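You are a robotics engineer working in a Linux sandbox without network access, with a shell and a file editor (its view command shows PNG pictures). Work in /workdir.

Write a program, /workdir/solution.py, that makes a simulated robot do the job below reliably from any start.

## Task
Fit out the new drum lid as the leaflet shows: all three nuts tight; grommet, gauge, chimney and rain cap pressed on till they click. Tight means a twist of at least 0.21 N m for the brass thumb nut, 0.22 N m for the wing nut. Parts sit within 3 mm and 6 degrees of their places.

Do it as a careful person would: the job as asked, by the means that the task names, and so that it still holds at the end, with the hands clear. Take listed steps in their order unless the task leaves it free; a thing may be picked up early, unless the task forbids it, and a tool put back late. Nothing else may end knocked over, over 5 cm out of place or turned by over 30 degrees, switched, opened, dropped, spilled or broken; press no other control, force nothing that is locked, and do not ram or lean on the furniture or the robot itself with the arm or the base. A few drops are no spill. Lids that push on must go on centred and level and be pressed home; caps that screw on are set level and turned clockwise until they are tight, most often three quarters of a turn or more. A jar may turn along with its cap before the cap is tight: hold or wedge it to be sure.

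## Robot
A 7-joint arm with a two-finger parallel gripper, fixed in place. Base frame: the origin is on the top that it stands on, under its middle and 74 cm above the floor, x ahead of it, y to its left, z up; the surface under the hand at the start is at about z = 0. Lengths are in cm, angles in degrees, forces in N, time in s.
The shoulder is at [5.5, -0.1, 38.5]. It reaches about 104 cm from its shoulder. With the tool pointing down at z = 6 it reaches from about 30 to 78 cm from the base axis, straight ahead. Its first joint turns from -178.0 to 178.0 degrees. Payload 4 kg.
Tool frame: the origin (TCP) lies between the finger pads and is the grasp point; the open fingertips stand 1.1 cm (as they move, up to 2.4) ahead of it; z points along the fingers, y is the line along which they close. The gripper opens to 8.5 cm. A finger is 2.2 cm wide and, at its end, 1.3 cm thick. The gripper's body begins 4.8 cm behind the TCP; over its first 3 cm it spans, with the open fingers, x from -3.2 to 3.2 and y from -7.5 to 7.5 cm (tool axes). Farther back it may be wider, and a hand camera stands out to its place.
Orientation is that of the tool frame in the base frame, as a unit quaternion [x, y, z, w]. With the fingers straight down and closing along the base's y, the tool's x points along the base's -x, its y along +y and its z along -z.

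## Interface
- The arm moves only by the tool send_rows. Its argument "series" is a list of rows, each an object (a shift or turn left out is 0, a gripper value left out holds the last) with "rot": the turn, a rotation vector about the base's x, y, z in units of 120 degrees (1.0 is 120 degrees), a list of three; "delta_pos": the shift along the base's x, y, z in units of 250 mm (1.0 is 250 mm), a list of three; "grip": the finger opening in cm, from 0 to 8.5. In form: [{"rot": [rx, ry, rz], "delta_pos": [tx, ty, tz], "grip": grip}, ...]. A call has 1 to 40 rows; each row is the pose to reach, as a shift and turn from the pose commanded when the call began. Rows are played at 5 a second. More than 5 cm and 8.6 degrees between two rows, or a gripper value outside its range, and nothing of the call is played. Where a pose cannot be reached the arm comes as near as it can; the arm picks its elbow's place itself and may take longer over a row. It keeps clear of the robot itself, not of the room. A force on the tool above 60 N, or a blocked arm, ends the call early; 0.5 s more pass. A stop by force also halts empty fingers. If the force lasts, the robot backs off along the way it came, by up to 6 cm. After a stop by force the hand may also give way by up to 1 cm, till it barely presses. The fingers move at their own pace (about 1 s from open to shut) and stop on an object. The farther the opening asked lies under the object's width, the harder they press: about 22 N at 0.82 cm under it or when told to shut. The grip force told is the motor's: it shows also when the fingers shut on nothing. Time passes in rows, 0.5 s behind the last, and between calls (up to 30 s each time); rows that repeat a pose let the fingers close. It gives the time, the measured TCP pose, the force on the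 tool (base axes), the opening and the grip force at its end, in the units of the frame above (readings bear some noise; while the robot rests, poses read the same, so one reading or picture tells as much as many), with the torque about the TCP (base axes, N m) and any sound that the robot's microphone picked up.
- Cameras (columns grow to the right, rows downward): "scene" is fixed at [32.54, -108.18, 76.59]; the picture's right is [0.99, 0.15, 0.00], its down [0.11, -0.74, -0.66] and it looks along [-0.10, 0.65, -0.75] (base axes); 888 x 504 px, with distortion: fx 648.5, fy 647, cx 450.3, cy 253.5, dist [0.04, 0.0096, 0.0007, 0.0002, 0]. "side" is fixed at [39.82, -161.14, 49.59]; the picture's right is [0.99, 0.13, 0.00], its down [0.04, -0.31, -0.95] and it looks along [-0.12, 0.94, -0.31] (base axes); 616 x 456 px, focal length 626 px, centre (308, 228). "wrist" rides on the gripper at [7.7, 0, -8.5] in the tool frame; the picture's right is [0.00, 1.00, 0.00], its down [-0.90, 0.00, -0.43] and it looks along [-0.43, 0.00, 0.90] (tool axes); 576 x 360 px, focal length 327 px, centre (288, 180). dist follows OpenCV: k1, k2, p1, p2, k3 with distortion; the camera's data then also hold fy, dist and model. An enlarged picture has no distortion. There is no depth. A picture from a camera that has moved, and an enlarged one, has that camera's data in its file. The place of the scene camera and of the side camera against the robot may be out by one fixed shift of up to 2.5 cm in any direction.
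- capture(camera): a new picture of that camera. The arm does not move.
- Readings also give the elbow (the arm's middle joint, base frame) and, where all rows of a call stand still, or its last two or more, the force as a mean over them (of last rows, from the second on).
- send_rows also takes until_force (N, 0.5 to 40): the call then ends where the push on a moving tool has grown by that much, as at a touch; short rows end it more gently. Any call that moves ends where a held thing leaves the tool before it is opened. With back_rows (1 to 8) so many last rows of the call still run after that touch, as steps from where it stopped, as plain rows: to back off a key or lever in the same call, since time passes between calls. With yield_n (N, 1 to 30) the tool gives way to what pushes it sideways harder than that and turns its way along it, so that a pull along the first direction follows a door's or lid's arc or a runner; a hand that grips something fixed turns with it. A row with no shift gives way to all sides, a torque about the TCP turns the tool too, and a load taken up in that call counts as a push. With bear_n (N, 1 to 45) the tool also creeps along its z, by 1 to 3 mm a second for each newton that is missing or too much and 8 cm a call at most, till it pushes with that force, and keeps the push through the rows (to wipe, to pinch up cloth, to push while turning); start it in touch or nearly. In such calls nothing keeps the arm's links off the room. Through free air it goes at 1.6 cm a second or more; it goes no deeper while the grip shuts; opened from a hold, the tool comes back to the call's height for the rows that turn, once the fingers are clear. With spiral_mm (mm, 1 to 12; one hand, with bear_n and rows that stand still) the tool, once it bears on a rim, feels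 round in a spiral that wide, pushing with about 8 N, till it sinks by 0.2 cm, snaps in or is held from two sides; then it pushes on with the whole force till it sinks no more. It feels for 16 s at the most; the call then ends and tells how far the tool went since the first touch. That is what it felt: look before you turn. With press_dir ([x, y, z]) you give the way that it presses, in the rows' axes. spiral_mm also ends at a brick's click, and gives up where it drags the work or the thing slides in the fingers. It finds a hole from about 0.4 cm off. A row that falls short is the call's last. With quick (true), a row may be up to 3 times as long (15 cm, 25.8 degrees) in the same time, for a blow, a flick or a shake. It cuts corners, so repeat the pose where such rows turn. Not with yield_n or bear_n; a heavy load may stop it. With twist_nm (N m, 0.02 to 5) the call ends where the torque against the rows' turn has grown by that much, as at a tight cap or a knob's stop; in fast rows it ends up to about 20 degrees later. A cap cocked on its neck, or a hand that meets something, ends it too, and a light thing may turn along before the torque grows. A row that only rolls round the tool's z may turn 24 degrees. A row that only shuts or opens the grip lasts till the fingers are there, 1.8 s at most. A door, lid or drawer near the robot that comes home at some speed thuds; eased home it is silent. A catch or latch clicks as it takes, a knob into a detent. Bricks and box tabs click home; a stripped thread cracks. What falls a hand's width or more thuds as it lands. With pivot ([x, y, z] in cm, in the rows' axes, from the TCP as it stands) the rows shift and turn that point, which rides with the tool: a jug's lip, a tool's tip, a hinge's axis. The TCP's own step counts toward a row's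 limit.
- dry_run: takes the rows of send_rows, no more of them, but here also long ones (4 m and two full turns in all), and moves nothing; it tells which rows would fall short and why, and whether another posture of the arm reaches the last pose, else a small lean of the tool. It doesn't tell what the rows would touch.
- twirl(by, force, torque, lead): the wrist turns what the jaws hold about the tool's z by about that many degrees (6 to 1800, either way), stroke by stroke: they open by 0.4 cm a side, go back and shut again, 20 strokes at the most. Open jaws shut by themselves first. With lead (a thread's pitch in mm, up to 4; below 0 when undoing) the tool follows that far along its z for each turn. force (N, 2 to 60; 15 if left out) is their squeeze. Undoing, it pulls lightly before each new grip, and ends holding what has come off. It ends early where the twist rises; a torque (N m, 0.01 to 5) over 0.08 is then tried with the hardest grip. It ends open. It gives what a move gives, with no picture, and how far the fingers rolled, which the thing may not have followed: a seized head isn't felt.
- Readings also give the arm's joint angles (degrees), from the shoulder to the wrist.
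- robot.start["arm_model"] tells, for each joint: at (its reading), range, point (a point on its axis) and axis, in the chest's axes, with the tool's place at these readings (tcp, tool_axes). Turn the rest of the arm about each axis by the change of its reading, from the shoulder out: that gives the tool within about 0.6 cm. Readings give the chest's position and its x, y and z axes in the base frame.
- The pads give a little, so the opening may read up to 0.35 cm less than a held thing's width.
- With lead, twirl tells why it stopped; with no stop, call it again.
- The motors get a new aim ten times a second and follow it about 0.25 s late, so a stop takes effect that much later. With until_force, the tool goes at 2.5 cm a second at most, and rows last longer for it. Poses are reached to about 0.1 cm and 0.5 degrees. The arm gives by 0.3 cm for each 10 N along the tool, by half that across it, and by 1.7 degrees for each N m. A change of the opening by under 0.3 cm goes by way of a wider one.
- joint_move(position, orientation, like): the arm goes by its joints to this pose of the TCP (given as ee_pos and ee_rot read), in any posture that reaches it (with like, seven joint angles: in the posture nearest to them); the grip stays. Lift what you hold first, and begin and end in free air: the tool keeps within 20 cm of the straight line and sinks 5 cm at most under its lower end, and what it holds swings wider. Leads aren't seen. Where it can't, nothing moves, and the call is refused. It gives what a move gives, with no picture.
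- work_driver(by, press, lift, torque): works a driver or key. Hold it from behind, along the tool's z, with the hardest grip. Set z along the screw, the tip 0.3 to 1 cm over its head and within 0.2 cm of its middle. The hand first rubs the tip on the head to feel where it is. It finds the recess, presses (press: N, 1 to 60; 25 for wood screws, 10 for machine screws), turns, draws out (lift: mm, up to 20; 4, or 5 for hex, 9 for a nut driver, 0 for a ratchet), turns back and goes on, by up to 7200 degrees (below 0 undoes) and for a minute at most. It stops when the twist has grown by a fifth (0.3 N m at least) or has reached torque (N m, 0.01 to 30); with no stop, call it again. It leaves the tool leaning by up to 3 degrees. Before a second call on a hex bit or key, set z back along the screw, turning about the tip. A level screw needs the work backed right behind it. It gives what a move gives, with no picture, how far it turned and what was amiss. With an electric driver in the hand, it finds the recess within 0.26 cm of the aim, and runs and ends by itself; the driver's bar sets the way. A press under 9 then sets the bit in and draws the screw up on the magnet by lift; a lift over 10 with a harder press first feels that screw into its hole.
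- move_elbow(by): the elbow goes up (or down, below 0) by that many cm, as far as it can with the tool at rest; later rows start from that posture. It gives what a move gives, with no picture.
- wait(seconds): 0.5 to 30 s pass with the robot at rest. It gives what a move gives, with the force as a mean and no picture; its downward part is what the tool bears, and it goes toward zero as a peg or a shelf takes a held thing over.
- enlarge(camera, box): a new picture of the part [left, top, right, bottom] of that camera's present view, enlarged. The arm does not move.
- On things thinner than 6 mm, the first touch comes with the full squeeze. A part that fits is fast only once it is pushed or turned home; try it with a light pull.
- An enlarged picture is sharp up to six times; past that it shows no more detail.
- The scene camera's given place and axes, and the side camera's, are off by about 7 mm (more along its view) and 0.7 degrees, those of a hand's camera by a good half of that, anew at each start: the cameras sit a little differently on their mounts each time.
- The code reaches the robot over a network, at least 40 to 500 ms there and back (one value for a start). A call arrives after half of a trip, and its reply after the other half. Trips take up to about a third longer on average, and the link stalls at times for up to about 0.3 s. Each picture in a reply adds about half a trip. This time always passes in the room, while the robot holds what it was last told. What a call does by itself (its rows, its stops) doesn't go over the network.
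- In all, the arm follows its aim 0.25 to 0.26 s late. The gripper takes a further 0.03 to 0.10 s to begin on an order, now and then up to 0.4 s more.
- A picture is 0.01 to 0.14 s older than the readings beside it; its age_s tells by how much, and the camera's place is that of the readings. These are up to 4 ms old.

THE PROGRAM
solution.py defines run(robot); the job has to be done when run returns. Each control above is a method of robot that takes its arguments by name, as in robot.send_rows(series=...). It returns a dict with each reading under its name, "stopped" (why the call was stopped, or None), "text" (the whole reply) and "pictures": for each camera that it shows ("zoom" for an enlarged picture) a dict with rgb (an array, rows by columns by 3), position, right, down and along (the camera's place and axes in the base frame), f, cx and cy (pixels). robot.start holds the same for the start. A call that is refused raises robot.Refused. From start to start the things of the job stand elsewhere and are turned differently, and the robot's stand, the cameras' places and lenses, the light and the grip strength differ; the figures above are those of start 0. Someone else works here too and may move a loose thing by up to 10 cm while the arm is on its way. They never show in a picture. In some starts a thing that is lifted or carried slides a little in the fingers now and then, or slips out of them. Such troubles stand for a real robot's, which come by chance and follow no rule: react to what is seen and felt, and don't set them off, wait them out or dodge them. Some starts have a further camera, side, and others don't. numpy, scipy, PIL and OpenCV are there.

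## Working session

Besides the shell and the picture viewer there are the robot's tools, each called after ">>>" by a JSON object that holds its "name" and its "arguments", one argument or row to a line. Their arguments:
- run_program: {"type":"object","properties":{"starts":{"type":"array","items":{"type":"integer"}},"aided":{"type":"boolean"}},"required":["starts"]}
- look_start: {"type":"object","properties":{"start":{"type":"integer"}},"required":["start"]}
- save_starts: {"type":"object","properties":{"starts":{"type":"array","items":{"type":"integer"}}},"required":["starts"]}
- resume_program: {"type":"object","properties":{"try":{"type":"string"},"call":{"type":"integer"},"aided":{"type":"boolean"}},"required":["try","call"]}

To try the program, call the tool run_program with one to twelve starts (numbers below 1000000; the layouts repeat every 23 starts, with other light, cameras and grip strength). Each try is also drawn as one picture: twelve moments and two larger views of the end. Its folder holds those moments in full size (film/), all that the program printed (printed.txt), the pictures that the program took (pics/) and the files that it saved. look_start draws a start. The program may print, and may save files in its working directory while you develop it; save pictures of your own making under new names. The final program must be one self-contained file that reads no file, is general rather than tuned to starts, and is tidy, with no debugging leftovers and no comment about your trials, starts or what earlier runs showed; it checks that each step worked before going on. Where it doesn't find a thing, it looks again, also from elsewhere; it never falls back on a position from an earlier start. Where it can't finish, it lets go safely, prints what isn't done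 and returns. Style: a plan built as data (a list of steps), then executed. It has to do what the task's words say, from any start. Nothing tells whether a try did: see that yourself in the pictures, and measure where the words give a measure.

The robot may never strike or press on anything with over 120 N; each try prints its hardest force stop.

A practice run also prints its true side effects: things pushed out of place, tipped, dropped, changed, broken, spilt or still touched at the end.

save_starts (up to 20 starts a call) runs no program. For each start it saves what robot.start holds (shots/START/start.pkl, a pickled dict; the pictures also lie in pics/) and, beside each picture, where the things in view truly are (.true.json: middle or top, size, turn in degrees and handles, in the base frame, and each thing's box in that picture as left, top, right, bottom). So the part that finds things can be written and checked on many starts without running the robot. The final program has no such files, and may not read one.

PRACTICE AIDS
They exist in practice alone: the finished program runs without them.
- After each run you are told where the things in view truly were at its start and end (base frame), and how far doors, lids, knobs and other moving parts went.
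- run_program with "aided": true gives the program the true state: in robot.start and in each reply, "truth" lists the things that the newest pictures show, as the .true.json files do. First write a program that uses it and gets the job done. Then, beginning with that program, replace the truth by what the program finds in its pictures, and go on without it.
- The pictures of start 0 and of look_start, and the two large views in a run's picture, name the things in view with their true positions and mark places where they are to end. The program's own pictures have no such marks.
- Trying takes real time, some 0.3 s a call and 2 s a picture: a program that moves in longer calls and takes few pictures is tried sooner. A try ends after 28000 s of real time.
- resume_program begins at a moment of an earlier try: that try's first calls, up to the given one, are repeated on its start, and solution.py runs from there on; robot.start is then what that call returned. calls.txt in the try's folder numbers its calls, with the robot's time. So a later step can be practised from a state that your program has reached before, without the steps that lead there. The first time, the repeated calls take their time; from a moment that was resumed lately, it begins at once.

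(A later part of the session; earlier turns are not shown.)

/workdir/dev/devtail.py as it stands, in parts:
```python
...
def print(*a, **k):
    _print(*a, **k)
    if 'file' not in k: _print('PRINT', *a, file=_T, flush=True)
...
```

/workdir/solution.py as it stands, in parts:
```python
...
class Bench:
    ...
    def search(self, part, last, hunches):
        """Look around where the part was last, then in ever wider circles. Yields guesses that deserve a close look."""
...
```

View /workdir/runs/032_start19/film.png

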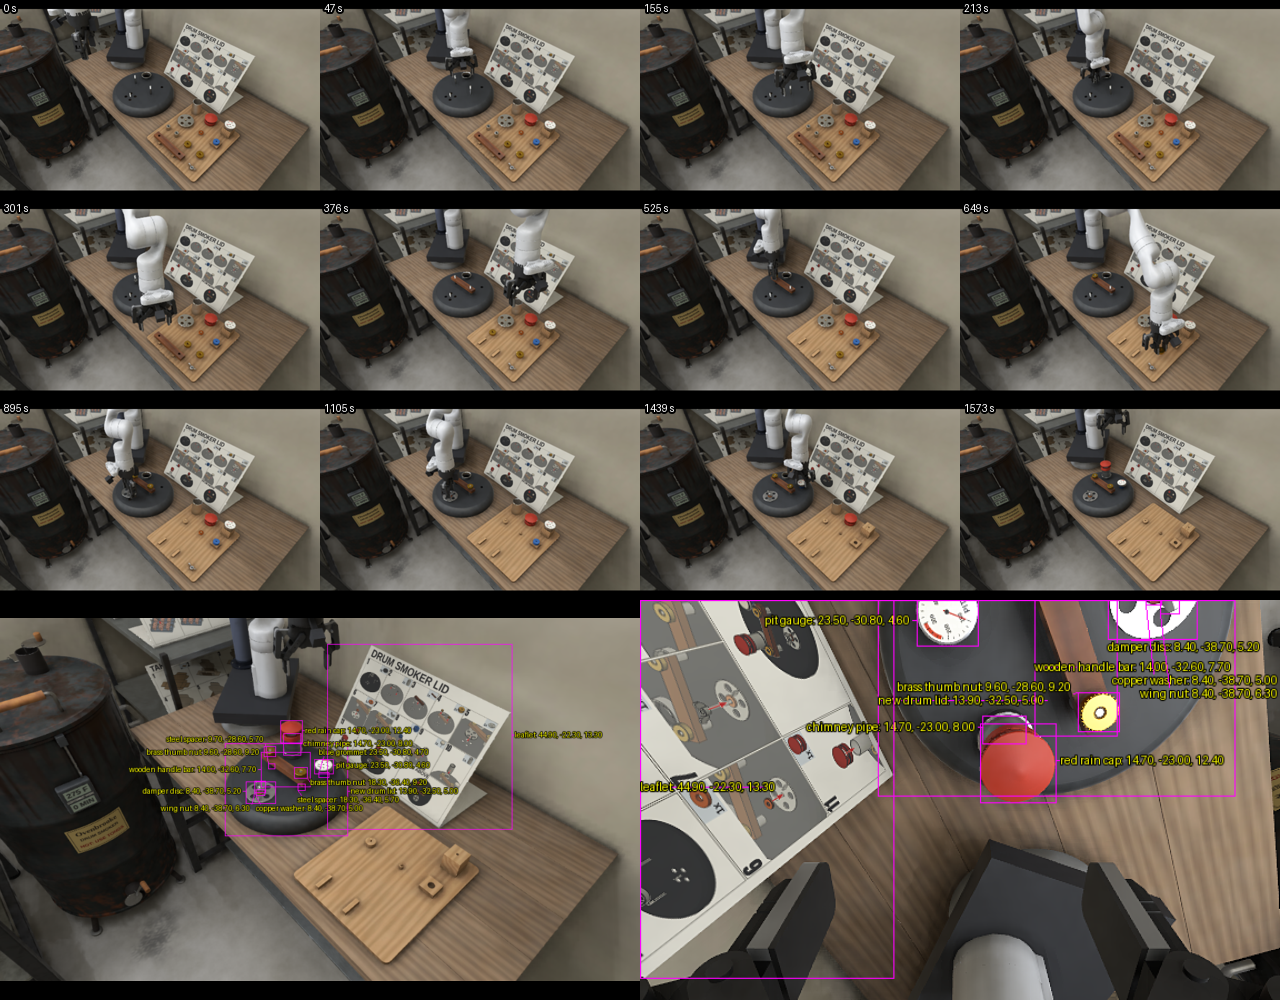

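>>> {"name": "run_program", "arguments": {
  "starts": [1003,2017,3040,4051,5062,6075,7088,8099,9110,10123],
  "aided": false
}}

```text
start 1003: the program ran to its end; ended at 1304 s after 739 calls; force stops 0; side effects: none; picture: runs/033_start1003/film.png
truly, at the start (base frame, cm): new drum lid middle [14.7, -34.5, 5.0], turned -44.0 degrees; steel spacer middle [28.3, -53.7, 2.2], turned -45.0 degrees; steel spacer middle [31.8, -57.3, 2.2], turned -45.0 degrees; wooden handle bar middle [28.6, -63.3, 2.8], turned -45.0 degrees; damper disc middle [36.1, -49.5, 2.9], turned -45.0 degrees; copper washer middle [42.4, -55.9, 2.2], turned -45.0 degrees; brass thumb nut middle [36.4, -61.9, 1.8], turned -45.0 degrees; brass thumb nut middle [41.0, -66.5, 1.8], turned -45.0 degrees; wing nut middle [37.5, -72.1, 2.1], turned -45.0 degrees; chimney pipe middle [41.4, -42.8, 4.5], turned -45.0 degrees; red rain cap middle [47.4, -48.8, 3.0], turned -45.0 degrees; blue grommet middle [48.1, -60.8, 2.4], turned -45.0 degrees; pit gauge middle [53.7, -55.2, 4.5], turned -45.0 degrees; leaflet middle [47.4, -26.6, 13.3], turned -46.0 degrees; hardware board middle [39.2, -56.9, 2.8], turned -45.0 degrees
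truly, at the end (base frame, cm): new drum lid middle [14.5, -34.4, 5.0], turned -44.0 degrees; steel spacer middle [10.4, -30.3, 5.7], turned -53.0 degrees; steel spacer middle [18.8, -38.4, 5.7], turned -44.0 degrees; wooden handle bar middle [14.5, -34.4, 7.7], turned -44.0 degrees; damper disc middle [8.7, -40.4, 5.2], turned -44.0 degrees; copper washer middle [8.8, -40.4, 5.0], turned -53.0 degrees; brass thumb nut middle [10.3, -30.4, 9.2], turned -61.0 degrees; brass thumb nut middle [18.7, -38.4, 9.2], turned -55.0 degrees; wing nut middle [8.8, -40.4, 6.3], turned -41.0 degrees; chimney pipe middle [15.6, -24.9, 8.0], turned -44.0 degrees; red rain cap middle [15.6, -24.9, 12.4], turned -46.0 degrees; blue grommet middle [24.1, -33.1, 4.7], turned -58.0 degrees; pit gauge middle [24.1, -33.1, 4.6], turned -42.0 degrees; leaflet middle [47.4, -26.6, 13.3], turned -46.0 degrees
truly, parts that move: brown takeout box right front ear turns from 90 (shut) to 0 (open) degrees: -0 at the start, -0 to -0 on the way, -0 at the end; brown takeout box right outer wall turns from 90 (shut) to 0 (open) degrees: 0 at the start, 0 to 0 on the way, 0 at the end; brown takeout box right inner wall turns from 90 (shut) to 0 (open) degrees: 0 at the start, 0 to 0 on the way, 0 at the end
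first spacer: in place
second spacer: in place
handle bar: the part slipped out of the fingers; trying again
handle bar: in place
first thumb nut: tight at 0.32 N m
second thumb nut: tight at 0.33 N m
damper disc: in place
washer: in place
wing nut: tight at 0.38 N m
grommet: latched
gauge: latched
chimney: latched
rain cap: latched

start 2017: the program ran to its end; ended at 1178 s after 671 calls; force stops 0; side effects: none; picture: runs/033_start2017/film.png
truly, at the start (base frame, cm): new drum lid middle [14.8, -34.4, 5.0], turned -42.0 degrees; steel spacer middle [28.3, -53.7, 2.2], turned -45.0 degrees; steel spacer middle [31.8, -57.3, 2.2], turned -45.0 degrees; wooden handle bar middle [28.6, -63.3, 2.8], turned -45.0 degrees; damper disc middle [36.1, -49.5, 2.9], turned -45.0 degrees; copper washer middle [42.4, -55.9, 2.2], turned -45.0 degrees; brass thumb nut middle [36.4, -61.9, 1.8], turned -45.0 degrees; brass thumb nut middle [41.0, -66.5, 1.8], turned -45.0 degrees; wing nut middle [37.5, -72.1, 2.1], turned -45.0 degrees; chimney pipe middle [41.4, -42.8, 4.5], turned -45.0 degrees; red rain cap middle [47.4, -48.8, 3.0], turned -45.0 degrees; blue grommet middle [48.1, -60.8, 2.4], turned -45.0 degrees; pit gauge middle [53.7, -55.2, 4.5], turned -45.0 degrees; leaflet middle [42.9, -18.4, 13.3], turned -44.0 degrees
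truly, at the end (base frame, cm): new drum lid middle [14.8, -34.2, 5.0], turned -42.0 degrees; steel spacer middle [10.5, -30.3, 5.7], turned -41.0 degrees; steel spacer middle [19.1, -38.1, 5.7], turned -42.0 degrees; wooden handle bar middle [14.9, -34.2, 7.7], turned -42.0 degrees; damper disc middle [9.2, -40.5, 5.2], turned -42.0 degrees; copper washer middle [9.2, -40.5, 5.0], turned -42.0 degrees; brass thumb nut middle [10.5, -30.4, 9.2], turned -59.0 degrees; brass thumb nut middle [19.1, -38.1, 9.2], turned -27.0 degrees; wing nut middle [9.3, -40.4, 6.3], turned -52.0 degrees; chimney pipe middle [15.6, -24.7, 8.0], turned -42.0 degrees; red rain cap middle [15.6, -24.7, 12.4], turned -44.0 degrees; blue grommet middle [24.4, -32.6, 4.7], turned -27.0 degrees; pit gauge middle [24.4, -32.6, 4.6], turned -42.0 degrees; leaflet middle [42.9, -18.4, 13.3], turned -44.0 degrees
truly, parts that move: brown takeout box right front ear turns from 90 (shut) to 0 (open) degrees: -0 at the start, -0 to -0 on the way, -0 at the end; brown takeout box front wall turns from 90 (shut) to 0 (open) degrees: 0 at the start, 0 to 0 on the way, 0 at the end
first spacer: in place
second spacer: in place
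handle bar: in place
first thumb nut: the part slipped out of the fingers; trying again
first thumb nut: tight at 0.32 N m
second thumb nut: tight at 0.32 N m
damper disc: in place
washer: in place
wing nut: tight at 0.37 N m
grommet: latched
gauge: latched
chimney: latched
rain cap: latched

start 3040: the program ran to its end; ended at 1314 s after 698 calls; force stops 0; side effects: none; picture: runs/033_start3040/film.png
truly, at the start (base frame, cm): new drum lid middle [14.8, -33.7, 5.0], turned -40.0 degrees; steel spacer middle [28.3, -53.7, 2.2], turned -45.0 degrees; steel spacer middle [31.8, -57.3, 2.2], turned -45.0 degrees; wooden handle bar middle [28.6, -63.3, 2.8], turned -45.0 degrees; damper disc middle [36.1, -49.5, 2.9], turned -45.0 degrees; copper washer middle [42.4, -55.9, 2.2], turned -45.0 degrees; brass thumb nut middle [36.4, -61.9, 1.8], turned -45.0 degrees; brass thumb nut middle [41.0, -66.5, 1.8], turned -45.0 degrees; wing nut middle [37.5, -72.1, 2.1], turned -45.0 degrees; chimney pipe middle [41.4, -42.8, 4.5], turned -45.0 degrees; red rain cap middle [47.4, -48.8, 3.0], turned -45.0 degrees; blue grommet middle [48.1, -60.8, 2.4], turned -45.0 degrees; pit gauge middle [53.7, -55.2, 4.5], turned -45.0 degrees; leaflet middle [46.3, -23.4, 13.3], turned -44.0 degrees; hardware board middle [39.2, -56.9, 2.8], turned -45.0 degrees
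truly, at the end (base frame, cm): new drum lid middle [14.8, -33.7, 5.0], turned -40.0 degrees; steel spacer middle [10.3, -29.9, 5.7], turned -39.0 degrees; steel spacer middle [19.2, -37.4, 5.7], turned -40.0 degrees; wooden handle bar middle [14.8, -33.8, 7.7], turned -39.0 degrees; damper disc middle [9.4, -40.1, 5.2], turned -40.0 degrees; copper washer middle [9.4, -40.1, 5.0], turned -40.0 degrees; brass thumb nut middle [10.3, -30.0, 9.2], turned -57.0 degrees; brass thumb nut middle [19.3, -37.4, 9.2], turned -52.0 degrees; wing nut middle [9.5, -40.1, 6.3], turned -54.0 degrees; chimney pipe middle [15.2, -24.1, 8.0], turned -39.0 degrees; red rain cap middle [15.2, -24.1, 12.4], turned -42.0 degrees; blue grommet middle [24.3, -31.7, 4.7], turned -84.0 degrees; pit gauge middle [24.3, -31.7, 4.6], turned -39.0 degrees; leaflet middle [46.3, -23.4, 13.3], turned -44.0 degrees
first spacer: in place
second spacer: in place
handle bar: in place
first thumb nut: tight at 0.31 N m
second thumb nut: tight at 0.44 N m
damper disc: in place
washer: in place
wing nut: tight at 0.38 N m
grommet: latched
gauge: latched
chimney: latched
rain cap: latched

start 4051: the program ran to its end; ended at 1339 s after 704 calls; force stops 0; side effects: none; picture: runs/033_start4051/film.png
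truly, at the start (base frame, cm): new drum lid middle [14.3, -31.7, 5.0], turned -44.0 degrees; steel spacer middle [28.3, -53.7, 2.2], turned -45.0 degrees; steel spacer middle [31.8, -57.3, 2.2], turned -45.0 degrees; wooden handle bar middle [28.6, -63.3, 2.8], turned -45.0 degrees; damper disc middle [36.1, -49.5, 2.9], turned -45.0 degrees; copper washer middle [42.4, -55.9, 2.2], turned -45.0 degrees; brass thumb nut middle [36.4, -61.9, 1.8], turned -45.0 degrees; brass thumb nut middle [41.0, -66.5, 1.8], turned -45.0 degrees; wing nut middle [37.5, -72.1, 2.1], turned -45.0 degrees; chimney pipe middle [41.4, -42.8, 4.5], turned -45.0 degrees; red rain cap middle [47.4, -48.8, 3.0], turned -45.0 degrees; blue grommet middle [48.1, -60.8, 2.4], turned -45.0 degrees; pit gauge middle [53.7, -55.2, 4.5], turned -45.0 degrees
truly, at the end (base frame, cm): new drum lid middle [14.3, -31.7, 5.0], turned -44.0 degrees; steel spacer middle [10.1, -27.6, 5.7], turned -52.0 degrees; steel spacer middle [18.5, -35.7, 5.7], turned -44.0 degrees; wooden handle bar middle [14.3, -31.7, 7.7], turned -44.0 degrees; damper disc middle [8.6, -37.7, 5.2], turned -44.0 degrees; copper washer middle [8.6, -37.7, 5.0], turned -44.0 degrees; brass thumb nut middle [10.1, -27.6, 9.2], turned -52.0 degrees; brass thumb nut middle [18.5, -35.7, 9.2], turned -30.0 degrees; wing nut middle [8.5, -37.6, 6.3], turned -30.0 degrees; chimney pipe middle [15.4, -22.2, 8.0], turned -43.0 degrees; red rain cap middle [15.4, -22.2, 12.4], turned -47.0 degrees; blue grommet middle [23.9, -30.3, 4.7], turned -88.0 degrees; pit gauge middle [23.9, -30.3, 4.6], turned -44.0 degrees; leaflet middle [44.0, -20.1, 13.3], turned -42.0 degrees
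truly, parts that move: brown takeout box right front ear turns from 90 (shut) to 0 (open) degrees: -0 at the start, -0 to -0 on the way, -0 at the end; brown takeout box front wall turns from 90 (shut) to 0 (open) degrees: 0 at the start, 0 to 0 on the way, 0 at the end; brown takeout box right inner wall turns from 90 (shut) to 0 (open) degrees: 0 at the start, 0 to 0 on the way, 0 at the end; brown takeout box right outer wall turns from 90 (shut) to 0 (open) degrees: 0 at the start, 0 to 0 on the way, 0 at the end
first spacer: in place
second spacer: in place
handle bar: in place
first thumb nut: tight at 0.35 N m
second thumb nut: tight at 0.30 N m
damper disc: in place
washer: in place
wing nut: tight at 0.41 N m
grommet: latched
gauge: latched
chimney: latched
rain cap: latched

start 5062: the program ran to its end; ended at 1382 s after 793 calls; force stops 0; side effects: none; picture: runs/033_start5062/film.png
truly, at the start (base frame, cm): new drum lid middle [14.6, -34.7, 5.0], turned -45.0 degrees; steel spacer middle [28.3, -53.7, 2.2], turned -45.0 degrees; steel spacer middle [31.8, -57.3, 2.2], turned -45.0 degrees; wooden handle bar middle [28.6, -63.3, 2.8], turned -45.0 degrees; damper disc middle [36.1, -49.5, 2.9], turned -45.0 degrees; copper washer middle [42.4, -55.9, 2.2], turned -45.0 degrees; brass thumb nut middle [36.4, -61.9, 1.8], turned -45.0 degrees; brass thumb nut middle [41.0, -66.5, 1.8], turned -45.0 degrees; wing nut middle [37.5, -72.1, 2.1], turned -45.0 degrees; chimney pipe middle [41.4, -42.8, 4.5], turned -45.0 degrees; red rain cap middle [47.4, -48.8, 3.0], turned -45.0 degrees; blue grommet middle [48.1, -60.8, 2.4], turned -45.0 degrees; pit gauge middle [53.7, -55.2, 4.5], turned -45.0 degrees; leaflet middle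 [37.5, -16.4, 13.3], turned -44.0 degrees
truly, at the end (base frame, cm): new drum lid middle [14.5, -34.7, 5.0], turned -45.0 degrees; steel spacer middle [10.4, -30.5, 5.7], turned -53.0 degrees; steel spacer middle [18.5, -38.9, 5.7], turned -44.0 degrees; wooden handle bar middle [14.6, -34.7, 7.7], turned -46.0 degrees; damper disc middle [8.6, -40.6, 5.2], turned -46.0 degrees; copper washer middle [8.6, -40.5, 5.0], turned -46.0 degrees; brass thumb nut middle [10.4, -30.5, 9.2], turned -65.0 degrees; brass thumb nut middle [18.6, -38.8, 9.2], turned -69.0 degrees; wing nut middle [8.6, -40.5, 6.3], turned -44.0 degrees; chimney pipe middle [15.8, -25.2, 8.0], turned -45.0 degrees; red rain cap middle [15.8, -25.2, 12.4], turned -48.0 degrees; blue grommet middle [24.1, -33.6, 4.7], turned -68.0 degrees; pit gauge middle [24.1, -33.6, 4.6], turned -45.0 degrees; leaflet middle [37.5, -16.4, 13.3], turned -44.0 degrees
first spacer: in place
second spacer: in place
handle bar: in place
first thumb nut: tight at 0.35 N m
second thumb nut: tight at 0.33 N m
damper disc: in place
washer: in place
wing nut: tight at 0.38 N m
grommet: latched
gauge: latched
chimney: latched
rain cap: latched

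start 6075: the program ran to its end; ended at 1204 s after 699 calls; force stops 0; side effects: none; picture: runs/033_start6075/film.png
truly, at the start (base frame, cm): new drum lid middle [14.3, -31.7, 5.0], turned -44.0 degrees; steel spacer middle [28.3, -53.7, 2.2], turned -45.0 degrees; steel spacer middle [31.8, -57.3, 2.2], turned -45.0 degrees; wooden handle bar middle [28.6, -63.3, 2.8], turned -45.0 degrees; damper disc middle [36.1, -49.5, 2.9], turned -45.0 degrees; copper washer middle [42.4, -55.9, 2.2], turned -45.0 degrees; brass thumb nut middle [36.4, -61.9, 1.8], turned -45.0 degrees; brass thumb nut middle [41.0, -66.5, 1.8], turned -45.0 degrees; wing nut middle [37.5, -72.1, 2.1], turned -45.0 degrees; chimney pipe middle [41.4, -42.8, 4.5], turned -45.0 degrees; red rain cap middle [47.4, -48.8, 3.0], turned -45.0 degrees; blue grommet middle [48.1, -60.8, 2.4], turned -45.0 degrees; pit gauge middle [53.7, -55.2, 4.5], turned -45.0 degrees; leaflet middle [44.0, -20.1, 13.3], turned -42.0 degrees
truly, at the end (base frame, cm): new drum lid middle [14.3, -31.7, 5.0], turned -44.0 degrees; steel spacer middle [10.2, -27.7, 5.7], turned -43.0 degrees; steel spacer middle [18.5, -35.8, 5.7], turned -44.0 degrees; wooden handle bar middle [14.4, -31.8, 7.7], turned -43.0 degrees; damper disc middle [8.6, -37.8, 5.2], turned -44.0 degrees; copper washer middle [8.6, -37.8, 5.0], turned -50.0 degrees; brass thumb nut middle [10.1, -27.7, 9.2], turned -61.0 degrees; brass thumb nut middle [18.5, -35.7, 9.2], turned -30.0 degrees; wing nut middle [8.6, -37.7, 6.3], turned -38.0 degrees; chimney pipe middle [15.4, -22.2, 8.0], turned -43.0 degrees; red rain cap middle [15.4, -22.2, 12.4], turned -45.0 degrees; blue grommet middle [23.9, -30.4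, 4.7], turned -14.0 degrees; pit gauge middle [23.9, -30.4, 4.6], turned -44.0 degrees; leaflet middle [44.0, -20.1, 13.3], turned -42.0 degrees
first spacer: in place
second spacer: in place
handle bar: in place
first thumb nut: tight at 0.33 N m
second thumb nut: tight at 0.35 N m
damper disc: in place
washer: in place
wing nut: tight at 0.31 N m
grommet: latched
gauge: latched
chimney: latched
rain cap: latched

start 7088: the program ran to its end; ended at 1440 s after 679 calls; force stops 0; side effects: none; picture: runs/033_start7088/film.png
truly, at the start (base frame, cm): new drum lid middle [14.8, -33.7, 5.0], turned -40.0 degrees; steel spacer middle [28.3, -53.7, 2.2], turned -45.0 degrees; steel spacer middle [31.8, -57.3, 2.2], turned -45.0 degrees; wooden handle bar middle [28.6, -63.3, 2.8], turned -45.0 degrees; damper disc middle [36.1, -49.5, 2.9], turned -45.0 degrees; copper washer middle [42.4, -55.9, 2.2], turned -45.0 degrees; brass thumb nut middle [36.4, -61.9, 1.8], turned -45.0 degrees; brass thumb nut middle [41.0, -66.5, 1.8], turned -45.0 degrees; wing nut middle [37.5, -72.1, 2.1], turned -45.0 degrees; chimney pipe middle [41.4, -42.8, 4.5], turned -45.0 degrees; red rain cap middle [47.4, -48.8, 3.0], turned -45.0 degrees; blue grommet middle [48.1, -60.8, 2.4], turned -45.0 degrees; pit gauge middle [53.7, -55.2, 4.5], turned -45.0 degrees; leaflet middle [46.3, -23.4, 13.3], turned -44.0 degrees; hardware board middle [39.2, -56.9, 2.8], turned -45.0 degrees
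truly, at the end (base frame, cm): new drum lid middle [14.9, -33.6, 5.0], turned -40.0 degrees; steel spacer middle [10.4, -29.8, 5.7], turned -31.0 degrees; steel spacer middle [19.3, -37.4, 5.7], turned -40.0 degrees; wooden handle bar middle [14.9, -33.6, 7.7], turned -40.0 degrees; damper disc middle [9.6, -40.1, 5.2], turned -40.0 degrees; copper washer middle [9.6, -40.1, 5.0], turned -39.0 degrees; brass thumb nut middle [10.5, -29.9, 9.2], turned -72.0 degrees; brass thumb nut middle [19.4, -37.3, 9.2], turned -30.0 degrees; wing nut middle [9.6, -40.0, 6.3], turned -53.0 degrees; chimney pipe middle [15.3, -24.0, 8.0], turned -39.0 degrees; red rain cap middle [15.3, -24.0, 12.4], turned -39.0 degrees; blue grommet middle [24.4, -31.6, 4.7], turned -85.0 degrees; pit gauge middle [24.4, -31.6, 4.6], turned -40.0 degrees; leaflet middle [46.3, -23.4, 13.3], turned -44.0 degrees
truly, parts that move: brown takeout box right front ear turns from 90 (shut) to 0 (open) degrees: -0 at the start, -0 to -0 on the way, -0 at the end; brown takeout box front wall turns from 90 (shut) to 0 (open) degrees: 0 at the start, 0 to 0 on the way, 0 at the end; brown takeout box right inner wall turns from 90 (shut) to 0 (open) degrees: 0 at the start, 0 to 0 on the way, 0 at the end; brown takeout box right outer wall turns from 90 (shut) to 0 (open) degrees: 0 at the start, 0 to 0 on the way, 0 at the end
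first spacer: in place
second spacer: in place
handle bar: in place
first thumb nut: tight at 0.39 N m
second thumb nut: tight at 0.40 N m
damper disc: in place
washer: in place
wing nut: tight at 0.31 N m
grommet: latched
gauge: latched
chimney: latched
rain cap: latched

start 8099: the program ran to its end; ended at 1200 s after 728 calls; force stops 0; side effects: none; picture: runs/033_start8099/film.png
truly, at the start (base frame, cm): new drum lid middle [14.3, -31.7, 5.0], turned -44.0 degrees; steel spacer middle [28.3, -53.7, 2.2], turned -45.0 degrees; steel spacer middle [31.8, -57.3, 2.2], turned -45.0 degrees; wooden handle bar middle [28.6, -63.3, 2.8], turned -45.0 degrees; damper disc middle [36.1, -49.5, 2.9], turned -45.0 degrees; copper washer middle [42.4, -55.9, 2.2], turned -45.0 degrees; brass thumb nut middle [36.4, -61.9, 1.8], turned -45.0 degrees; brass thumb nut middle [41.0, -66.5, 1.8], turned -45.0 degrees; wing nut middle [37.5, -72.1, 2.1], turned -45.0 degrees; chimney pipe middle [41.4, -42.8, 4.5], turned -45.0 degrees; red rain cap middle [47.4, -48.8, 3.0], turned -45.0 degrees; blue grommet middle [48.1, -60.8, 2.4], turned -45.0 degrees; pit gauge middle [53.7, -55.2, 4.5], turned -45.0 degrees; leaflet middle [44.0, -20.1, 13.3], turned -42.0 degrees; hardware board middle [39.2, -56.9, 2.8], turned -45.0 degrees
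truly, at the end (base frame, cm): new drum lid middle [14.5, -31.6, 5.0], turned -44.0 degrees; steel spacer middle [10.3, -27.5, 5.7], turned -44.0 degrees; steel spacer middle [18.7, -35.5, 5.7], turned -44.0 degrees; wooden handle bar middle [14.6, -31.6, 7.7], turned -44.0 degrees; damper disc middle [8.8, -37.7, 5.2], turned -44.0 degrees; copper washer middle [8.7, -37.6, 5.0], turned -52.0 degrees; brass thumb nut middle [10.3, -27.6, 9.2], turned -60.0 degrees; brass thumb nut middle [18.7, -35.6, 9.2], turned -31.0 degrees; wing nut middle [8.8, -37.6, 6.3], turned -38.0 degrees; chimney pipe middle [15.5, -22.1, 8.0], turned -43.0 degrees; red rain cap middle [15.5, -22.1, 12.4], turned -44.0 degrees; blue grommet middle [24.1, -30.2, 4.7], turned -14.0 degrees; pit gauge middle [24.1, -30.2, 4.6], turned -44.0 degrees; leaflet middle [44.0, -20.1, 13.3], turned -42.0 degrees
first spacer: in place
second spacer: in place
handle bar: in place
first thumb nut: tight at 0.33 N m
second thumb nut: tight at 0.32 N m
damper disc: in place
washer: in place
wing nut: tight at 0.31 N m
grommet: latched
gauge: latched
chimney: latched
rain cap: latched

start 9110: the program ran to its end; ended at 1207 s after 691 calls; force stops 0; side effects: none; picture: runs/033_start9110/film.png
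truly, at the start (base frame, cm): new drum lid middle [14.6, -34.7, 5.0], turned -45.0 degrees; steel spacer middle [28.3, -53.7, 2.2], turned -45.0 degrees; steel spacer middle [31.8, -57.3, 2.2], turned -45.0 degrees; wooden handle bar middle [28.6, -63.3, 2.8], turned -45.0 degrees; damper disc middle [36.1, -49.5, 2.9], turned -45.0 degrees; copper washer middle [42.4, -55.9, 2.2], turned -45.0 degrees; brass thumb nut middle [36.4, -61.9, 1.8], turned -45.0 degrees; brass thumb nut middle [41.0, -66.5, 1.8], turned -45.0 degrees; wing nut middle [37.5, -72.1, 2.1], turned -45.0 degrees; chimney pipe middle [41.4, -42.8, 4.5], turned -45.0 degrees; red rain cap middle [47.4, -48.8, 3.0], turned -45.0 degrees; blue grommet middle [48.1, -60.8, 2.4], turned -45.0 degrees; pit gauge middle [53.7, -55.2, 4.5], turned -45.0 degrees; hardware board middle [39.2, -56.9, 2.8], turned -45.0 degrees; leaflet middle [37.5, -16.4, 13.3], turned -44.0 degrees
truly, at the end (base frame, cm): new drum lid middle [14.5, -34.8, 5.0], turned -45.0 degrees; steel spacer middle [10.4, -30.6, 5.7], turned -55.0 degrees; steel spacer middle [18.5, -38.8, 5.7], turned -46.0 degrees; wooden handle bar middle [14.5, -34.8, 7.7], turned -45.0 degrees; damper disc middle [8.6, -40.7, 5.2], turned -45.0 degrees; copper washer middle [8.6, -40.7, 5.0], turned -45.0 degrees; brass thumb nut middle [10.4, -30.6, 9.2], turned -61.0 degrees; brass thumb nut middle [18.6, -38.9, 9.2], turned -57.0 degrees; wing nut middle [8.6, -40.6, 6.3], turned -38.0 degrees; chimney pipe middle [15.8, -25.3, 8.0], turned -46.0 degrees; red rain cap middle [15.8, -25.3, 12.4], turned -46.0 degrees; blue grommet middle [24.1, -33.7, 4.7], turned -74.0 degrees; pit gauge middle [24.1, -33.7, 4.6], turned -46.0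 degrees; leaflet middle [37.5, -16.4, 13.3], turned -44.0 degrees
truly, parts that move: brown takeout box right front ear turns from 90 (shut) to 0 (open) degrees: -0 at the start, -0 to -0 on the way, -0 at the end; brown takeout box front wall turns from 90 (shut) to 0 (open) degrees: 0 at the start, 0 to 0 on the way, 0 at the end; brown takeout box left front ear turns from 90 (shut) to 0 (open) degrees: -0 at the start, -0 to -0 on the way, -0 at the end; brown takeout box right outer wall turns from 90 (shut) to 0 (open) degrees: 0 at the start, 0 to 0 on the way, 0 at the end; brown takeout box right inner wall turns from 90 (shut) to 0 (open) degrees: 0 at the start, 0 to 0 on the way, 0 at the end
first spacer: in place
second spacer: in place
handle bar: in place
first thumb nut: tight at 0.31 N m
second thumb nut: tight at 0.40 N m
damper disc: in place
washer: in place
wing nut: the part is no longer where it was; trying again
wing nut: tight at 0.33 N m
grommet: latched
gauge: latched
chimney: latched
rain cap: latched

start 10123: the program ran to its end; ended at 1443 s after 734 calls; force stops 0; side effects: none; picture: runs/033_start10123/film.png
truly, at the start (base frame, cm): new drum lid middle [14.3, -31.7, 5.0], turned -44.0 degrees; steel spacer middle [28.3, -53.7, 2.2], turned -45.0 degrees; steel spacer middle [31.8, -57.3, 2.2], turned -45.0 degrees; wooden handle bar middle [28.6, -63.3, 2.8], turned -45.0 degrees; damper disc middle [36.1, -49.5, 2.9], turned -45.0 degrees; copper washer middle [42.4, -55.9, 2.2], turned -45.0 degrees; brass thumb nut middle [36.4, -61.9, 1.8], turned -45.0 degrees; brass thumb nut middle [41.0, -66.5, 1.8], turned -45.0 degrees; wing nut middle [37.5, -72.1, 2.1], turned -45.0 degrees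; chimney pipe middle [41.4, -42.8, 4.5], turned -45.0 degrees; red rain cap middle [47.4, -48.8, 3.0], turned -45.0 degrees; blue grommet middle [48.1, -60.8, 2.4], turned -45.0 degrees; pit gauge middle [53.7, -55.2, 4.5], turned -45.0 degrees
truly, at the end (base frame, cm): new drum lid middle [14.2, -31.7, 5.0], turned -43.0 degrees; steel spacer middle [10.0, -27.6, 5.7], turned -48.0 degrees; steel spacer middle [18.3, -35.7, 5.7], turned -28.0 degrees; wooden handle bar middle [14.2, -31.7, 7.7], turned -43.0 degrees; damper disc middle [8.5, -37.8, 5.2], turned -43.0 degrees; copper washer middle [8.6, -37.7, 5.0], turned -66.0 degrees; brass thumb nut middle [10.0, -27.7, 9.2], turned -59.0 degrees; brass thumb nut middle [18.4, -35.7, 9.2], turned -33.0 degrees; wing nut middle [8.5, -37.7, 6.3], turned -28.0 degrees; chimney pipe middle [15.2, -22.2, 8.0], turned -43.0 degrees; red rain cap middle [15.2, -22.2, 12.4], turned -45.0 degrees; blue grommet middle [23.8, -30.3, 4.7], turned -70.0 degrees; pit gauge middle [23.8, -30.3, 4.6], turned -43.0 degrees; leaflet middle [44.0, -20.1, 13.3], turned -42.0 degrees
first spacer: in place
second spacer: the part is no longer where it was; trying again
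second spacer: in place
handle bar: in place
first thumb nut: tight at 0.30 N m
second thumb nut: tight at 0.37 N m
damper disc: in place
washer: in place
wing nut: tight at 0.31 N m
grommet: latched
gauge: latched
chimney: latched
rain cap: latched
```

```bash
cd /workdir/runs; python3 - <<'EOF'
import re,glob,numpy as np
for f in sorted(glob.glob('031_start*/trace.txt')+glob.glob('025_start*/trace.txt')):
    z=[]
    for l in open(f):
        m=re.search(r"F \[[^\]]*\] \[([^\]]*)\] g ([\d.]+)",l)
        if m and float(m[2])>8.3: z.append(float(m[1].split(',')[2]))
    z=np.array(z); print(f.split('/')[0],len(z),'mean %.3f sd %.3f max %.2f'%(z.mean(),z.std(),abs(z).max()))
EOF
python3 -c "
done={s%23 for s in [17,18,19,20,21,22,33,1003,2017,3040,4051,5062,6075,7088,8099,9110,10123]}
print([23*(500+37*i)+k for i,k in enumerate(sorted(set(range(23))-done))], sorted(set(range(23))-done))"; cmp /workdir/solution.py /workdir/dev/bak/final_032.py && echo same
```

```text
025_start100 75 mean 0.001 sd 0.017 max 0.05
025_start101 80 mean -0.003 sd 0.021 max 0.06
025_start103 73 mean 0.000 sd 0.021 max 0.06
025_start115 81 mean 0.000 sd 0.018 max 0.04
025_start116 81 mean 0.001 sd 0.020 max 0.05
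025_start117 91 mean -0.003 sd 0.019 max 0.06
025_start96 73 mean -0.002 sd 0.023 max 0.06
025_start97 82 mean 0.001 sd 0.019 max 0.05
025_start98 73 mean -0.001 sd 0.019 max 0.05
025_start99 82 mean 0.002 sd 0.019 max 0.05
031_start14 11 mean 0.015 sd 0.014 max 0.04
031_start235 11 mean -0.005 sd 0.022 max 0.05
031_start255 11 mean -0.004 sd 0.025 max 0.06
031_start284 13 mean -0.005 sd 0.016 max 0.03
031_start303 25 mean -0.000 sd 0.023 max 0.05
031_start39 11 mean 0.003 sd 0.015 max 0.03
031_start81 11 mean -0.003 sd 0.024 max 0.04
031_start85 11 mean -0.005 sd 0.025 max 0.05
[11500, 12352, 13207, 14059, 14911, 15763, 16615, 17468, 18320, 19172, 20025] [0, 1, 5, 6, 7, 8, 9, 11, 12, 13, 15]
same
```

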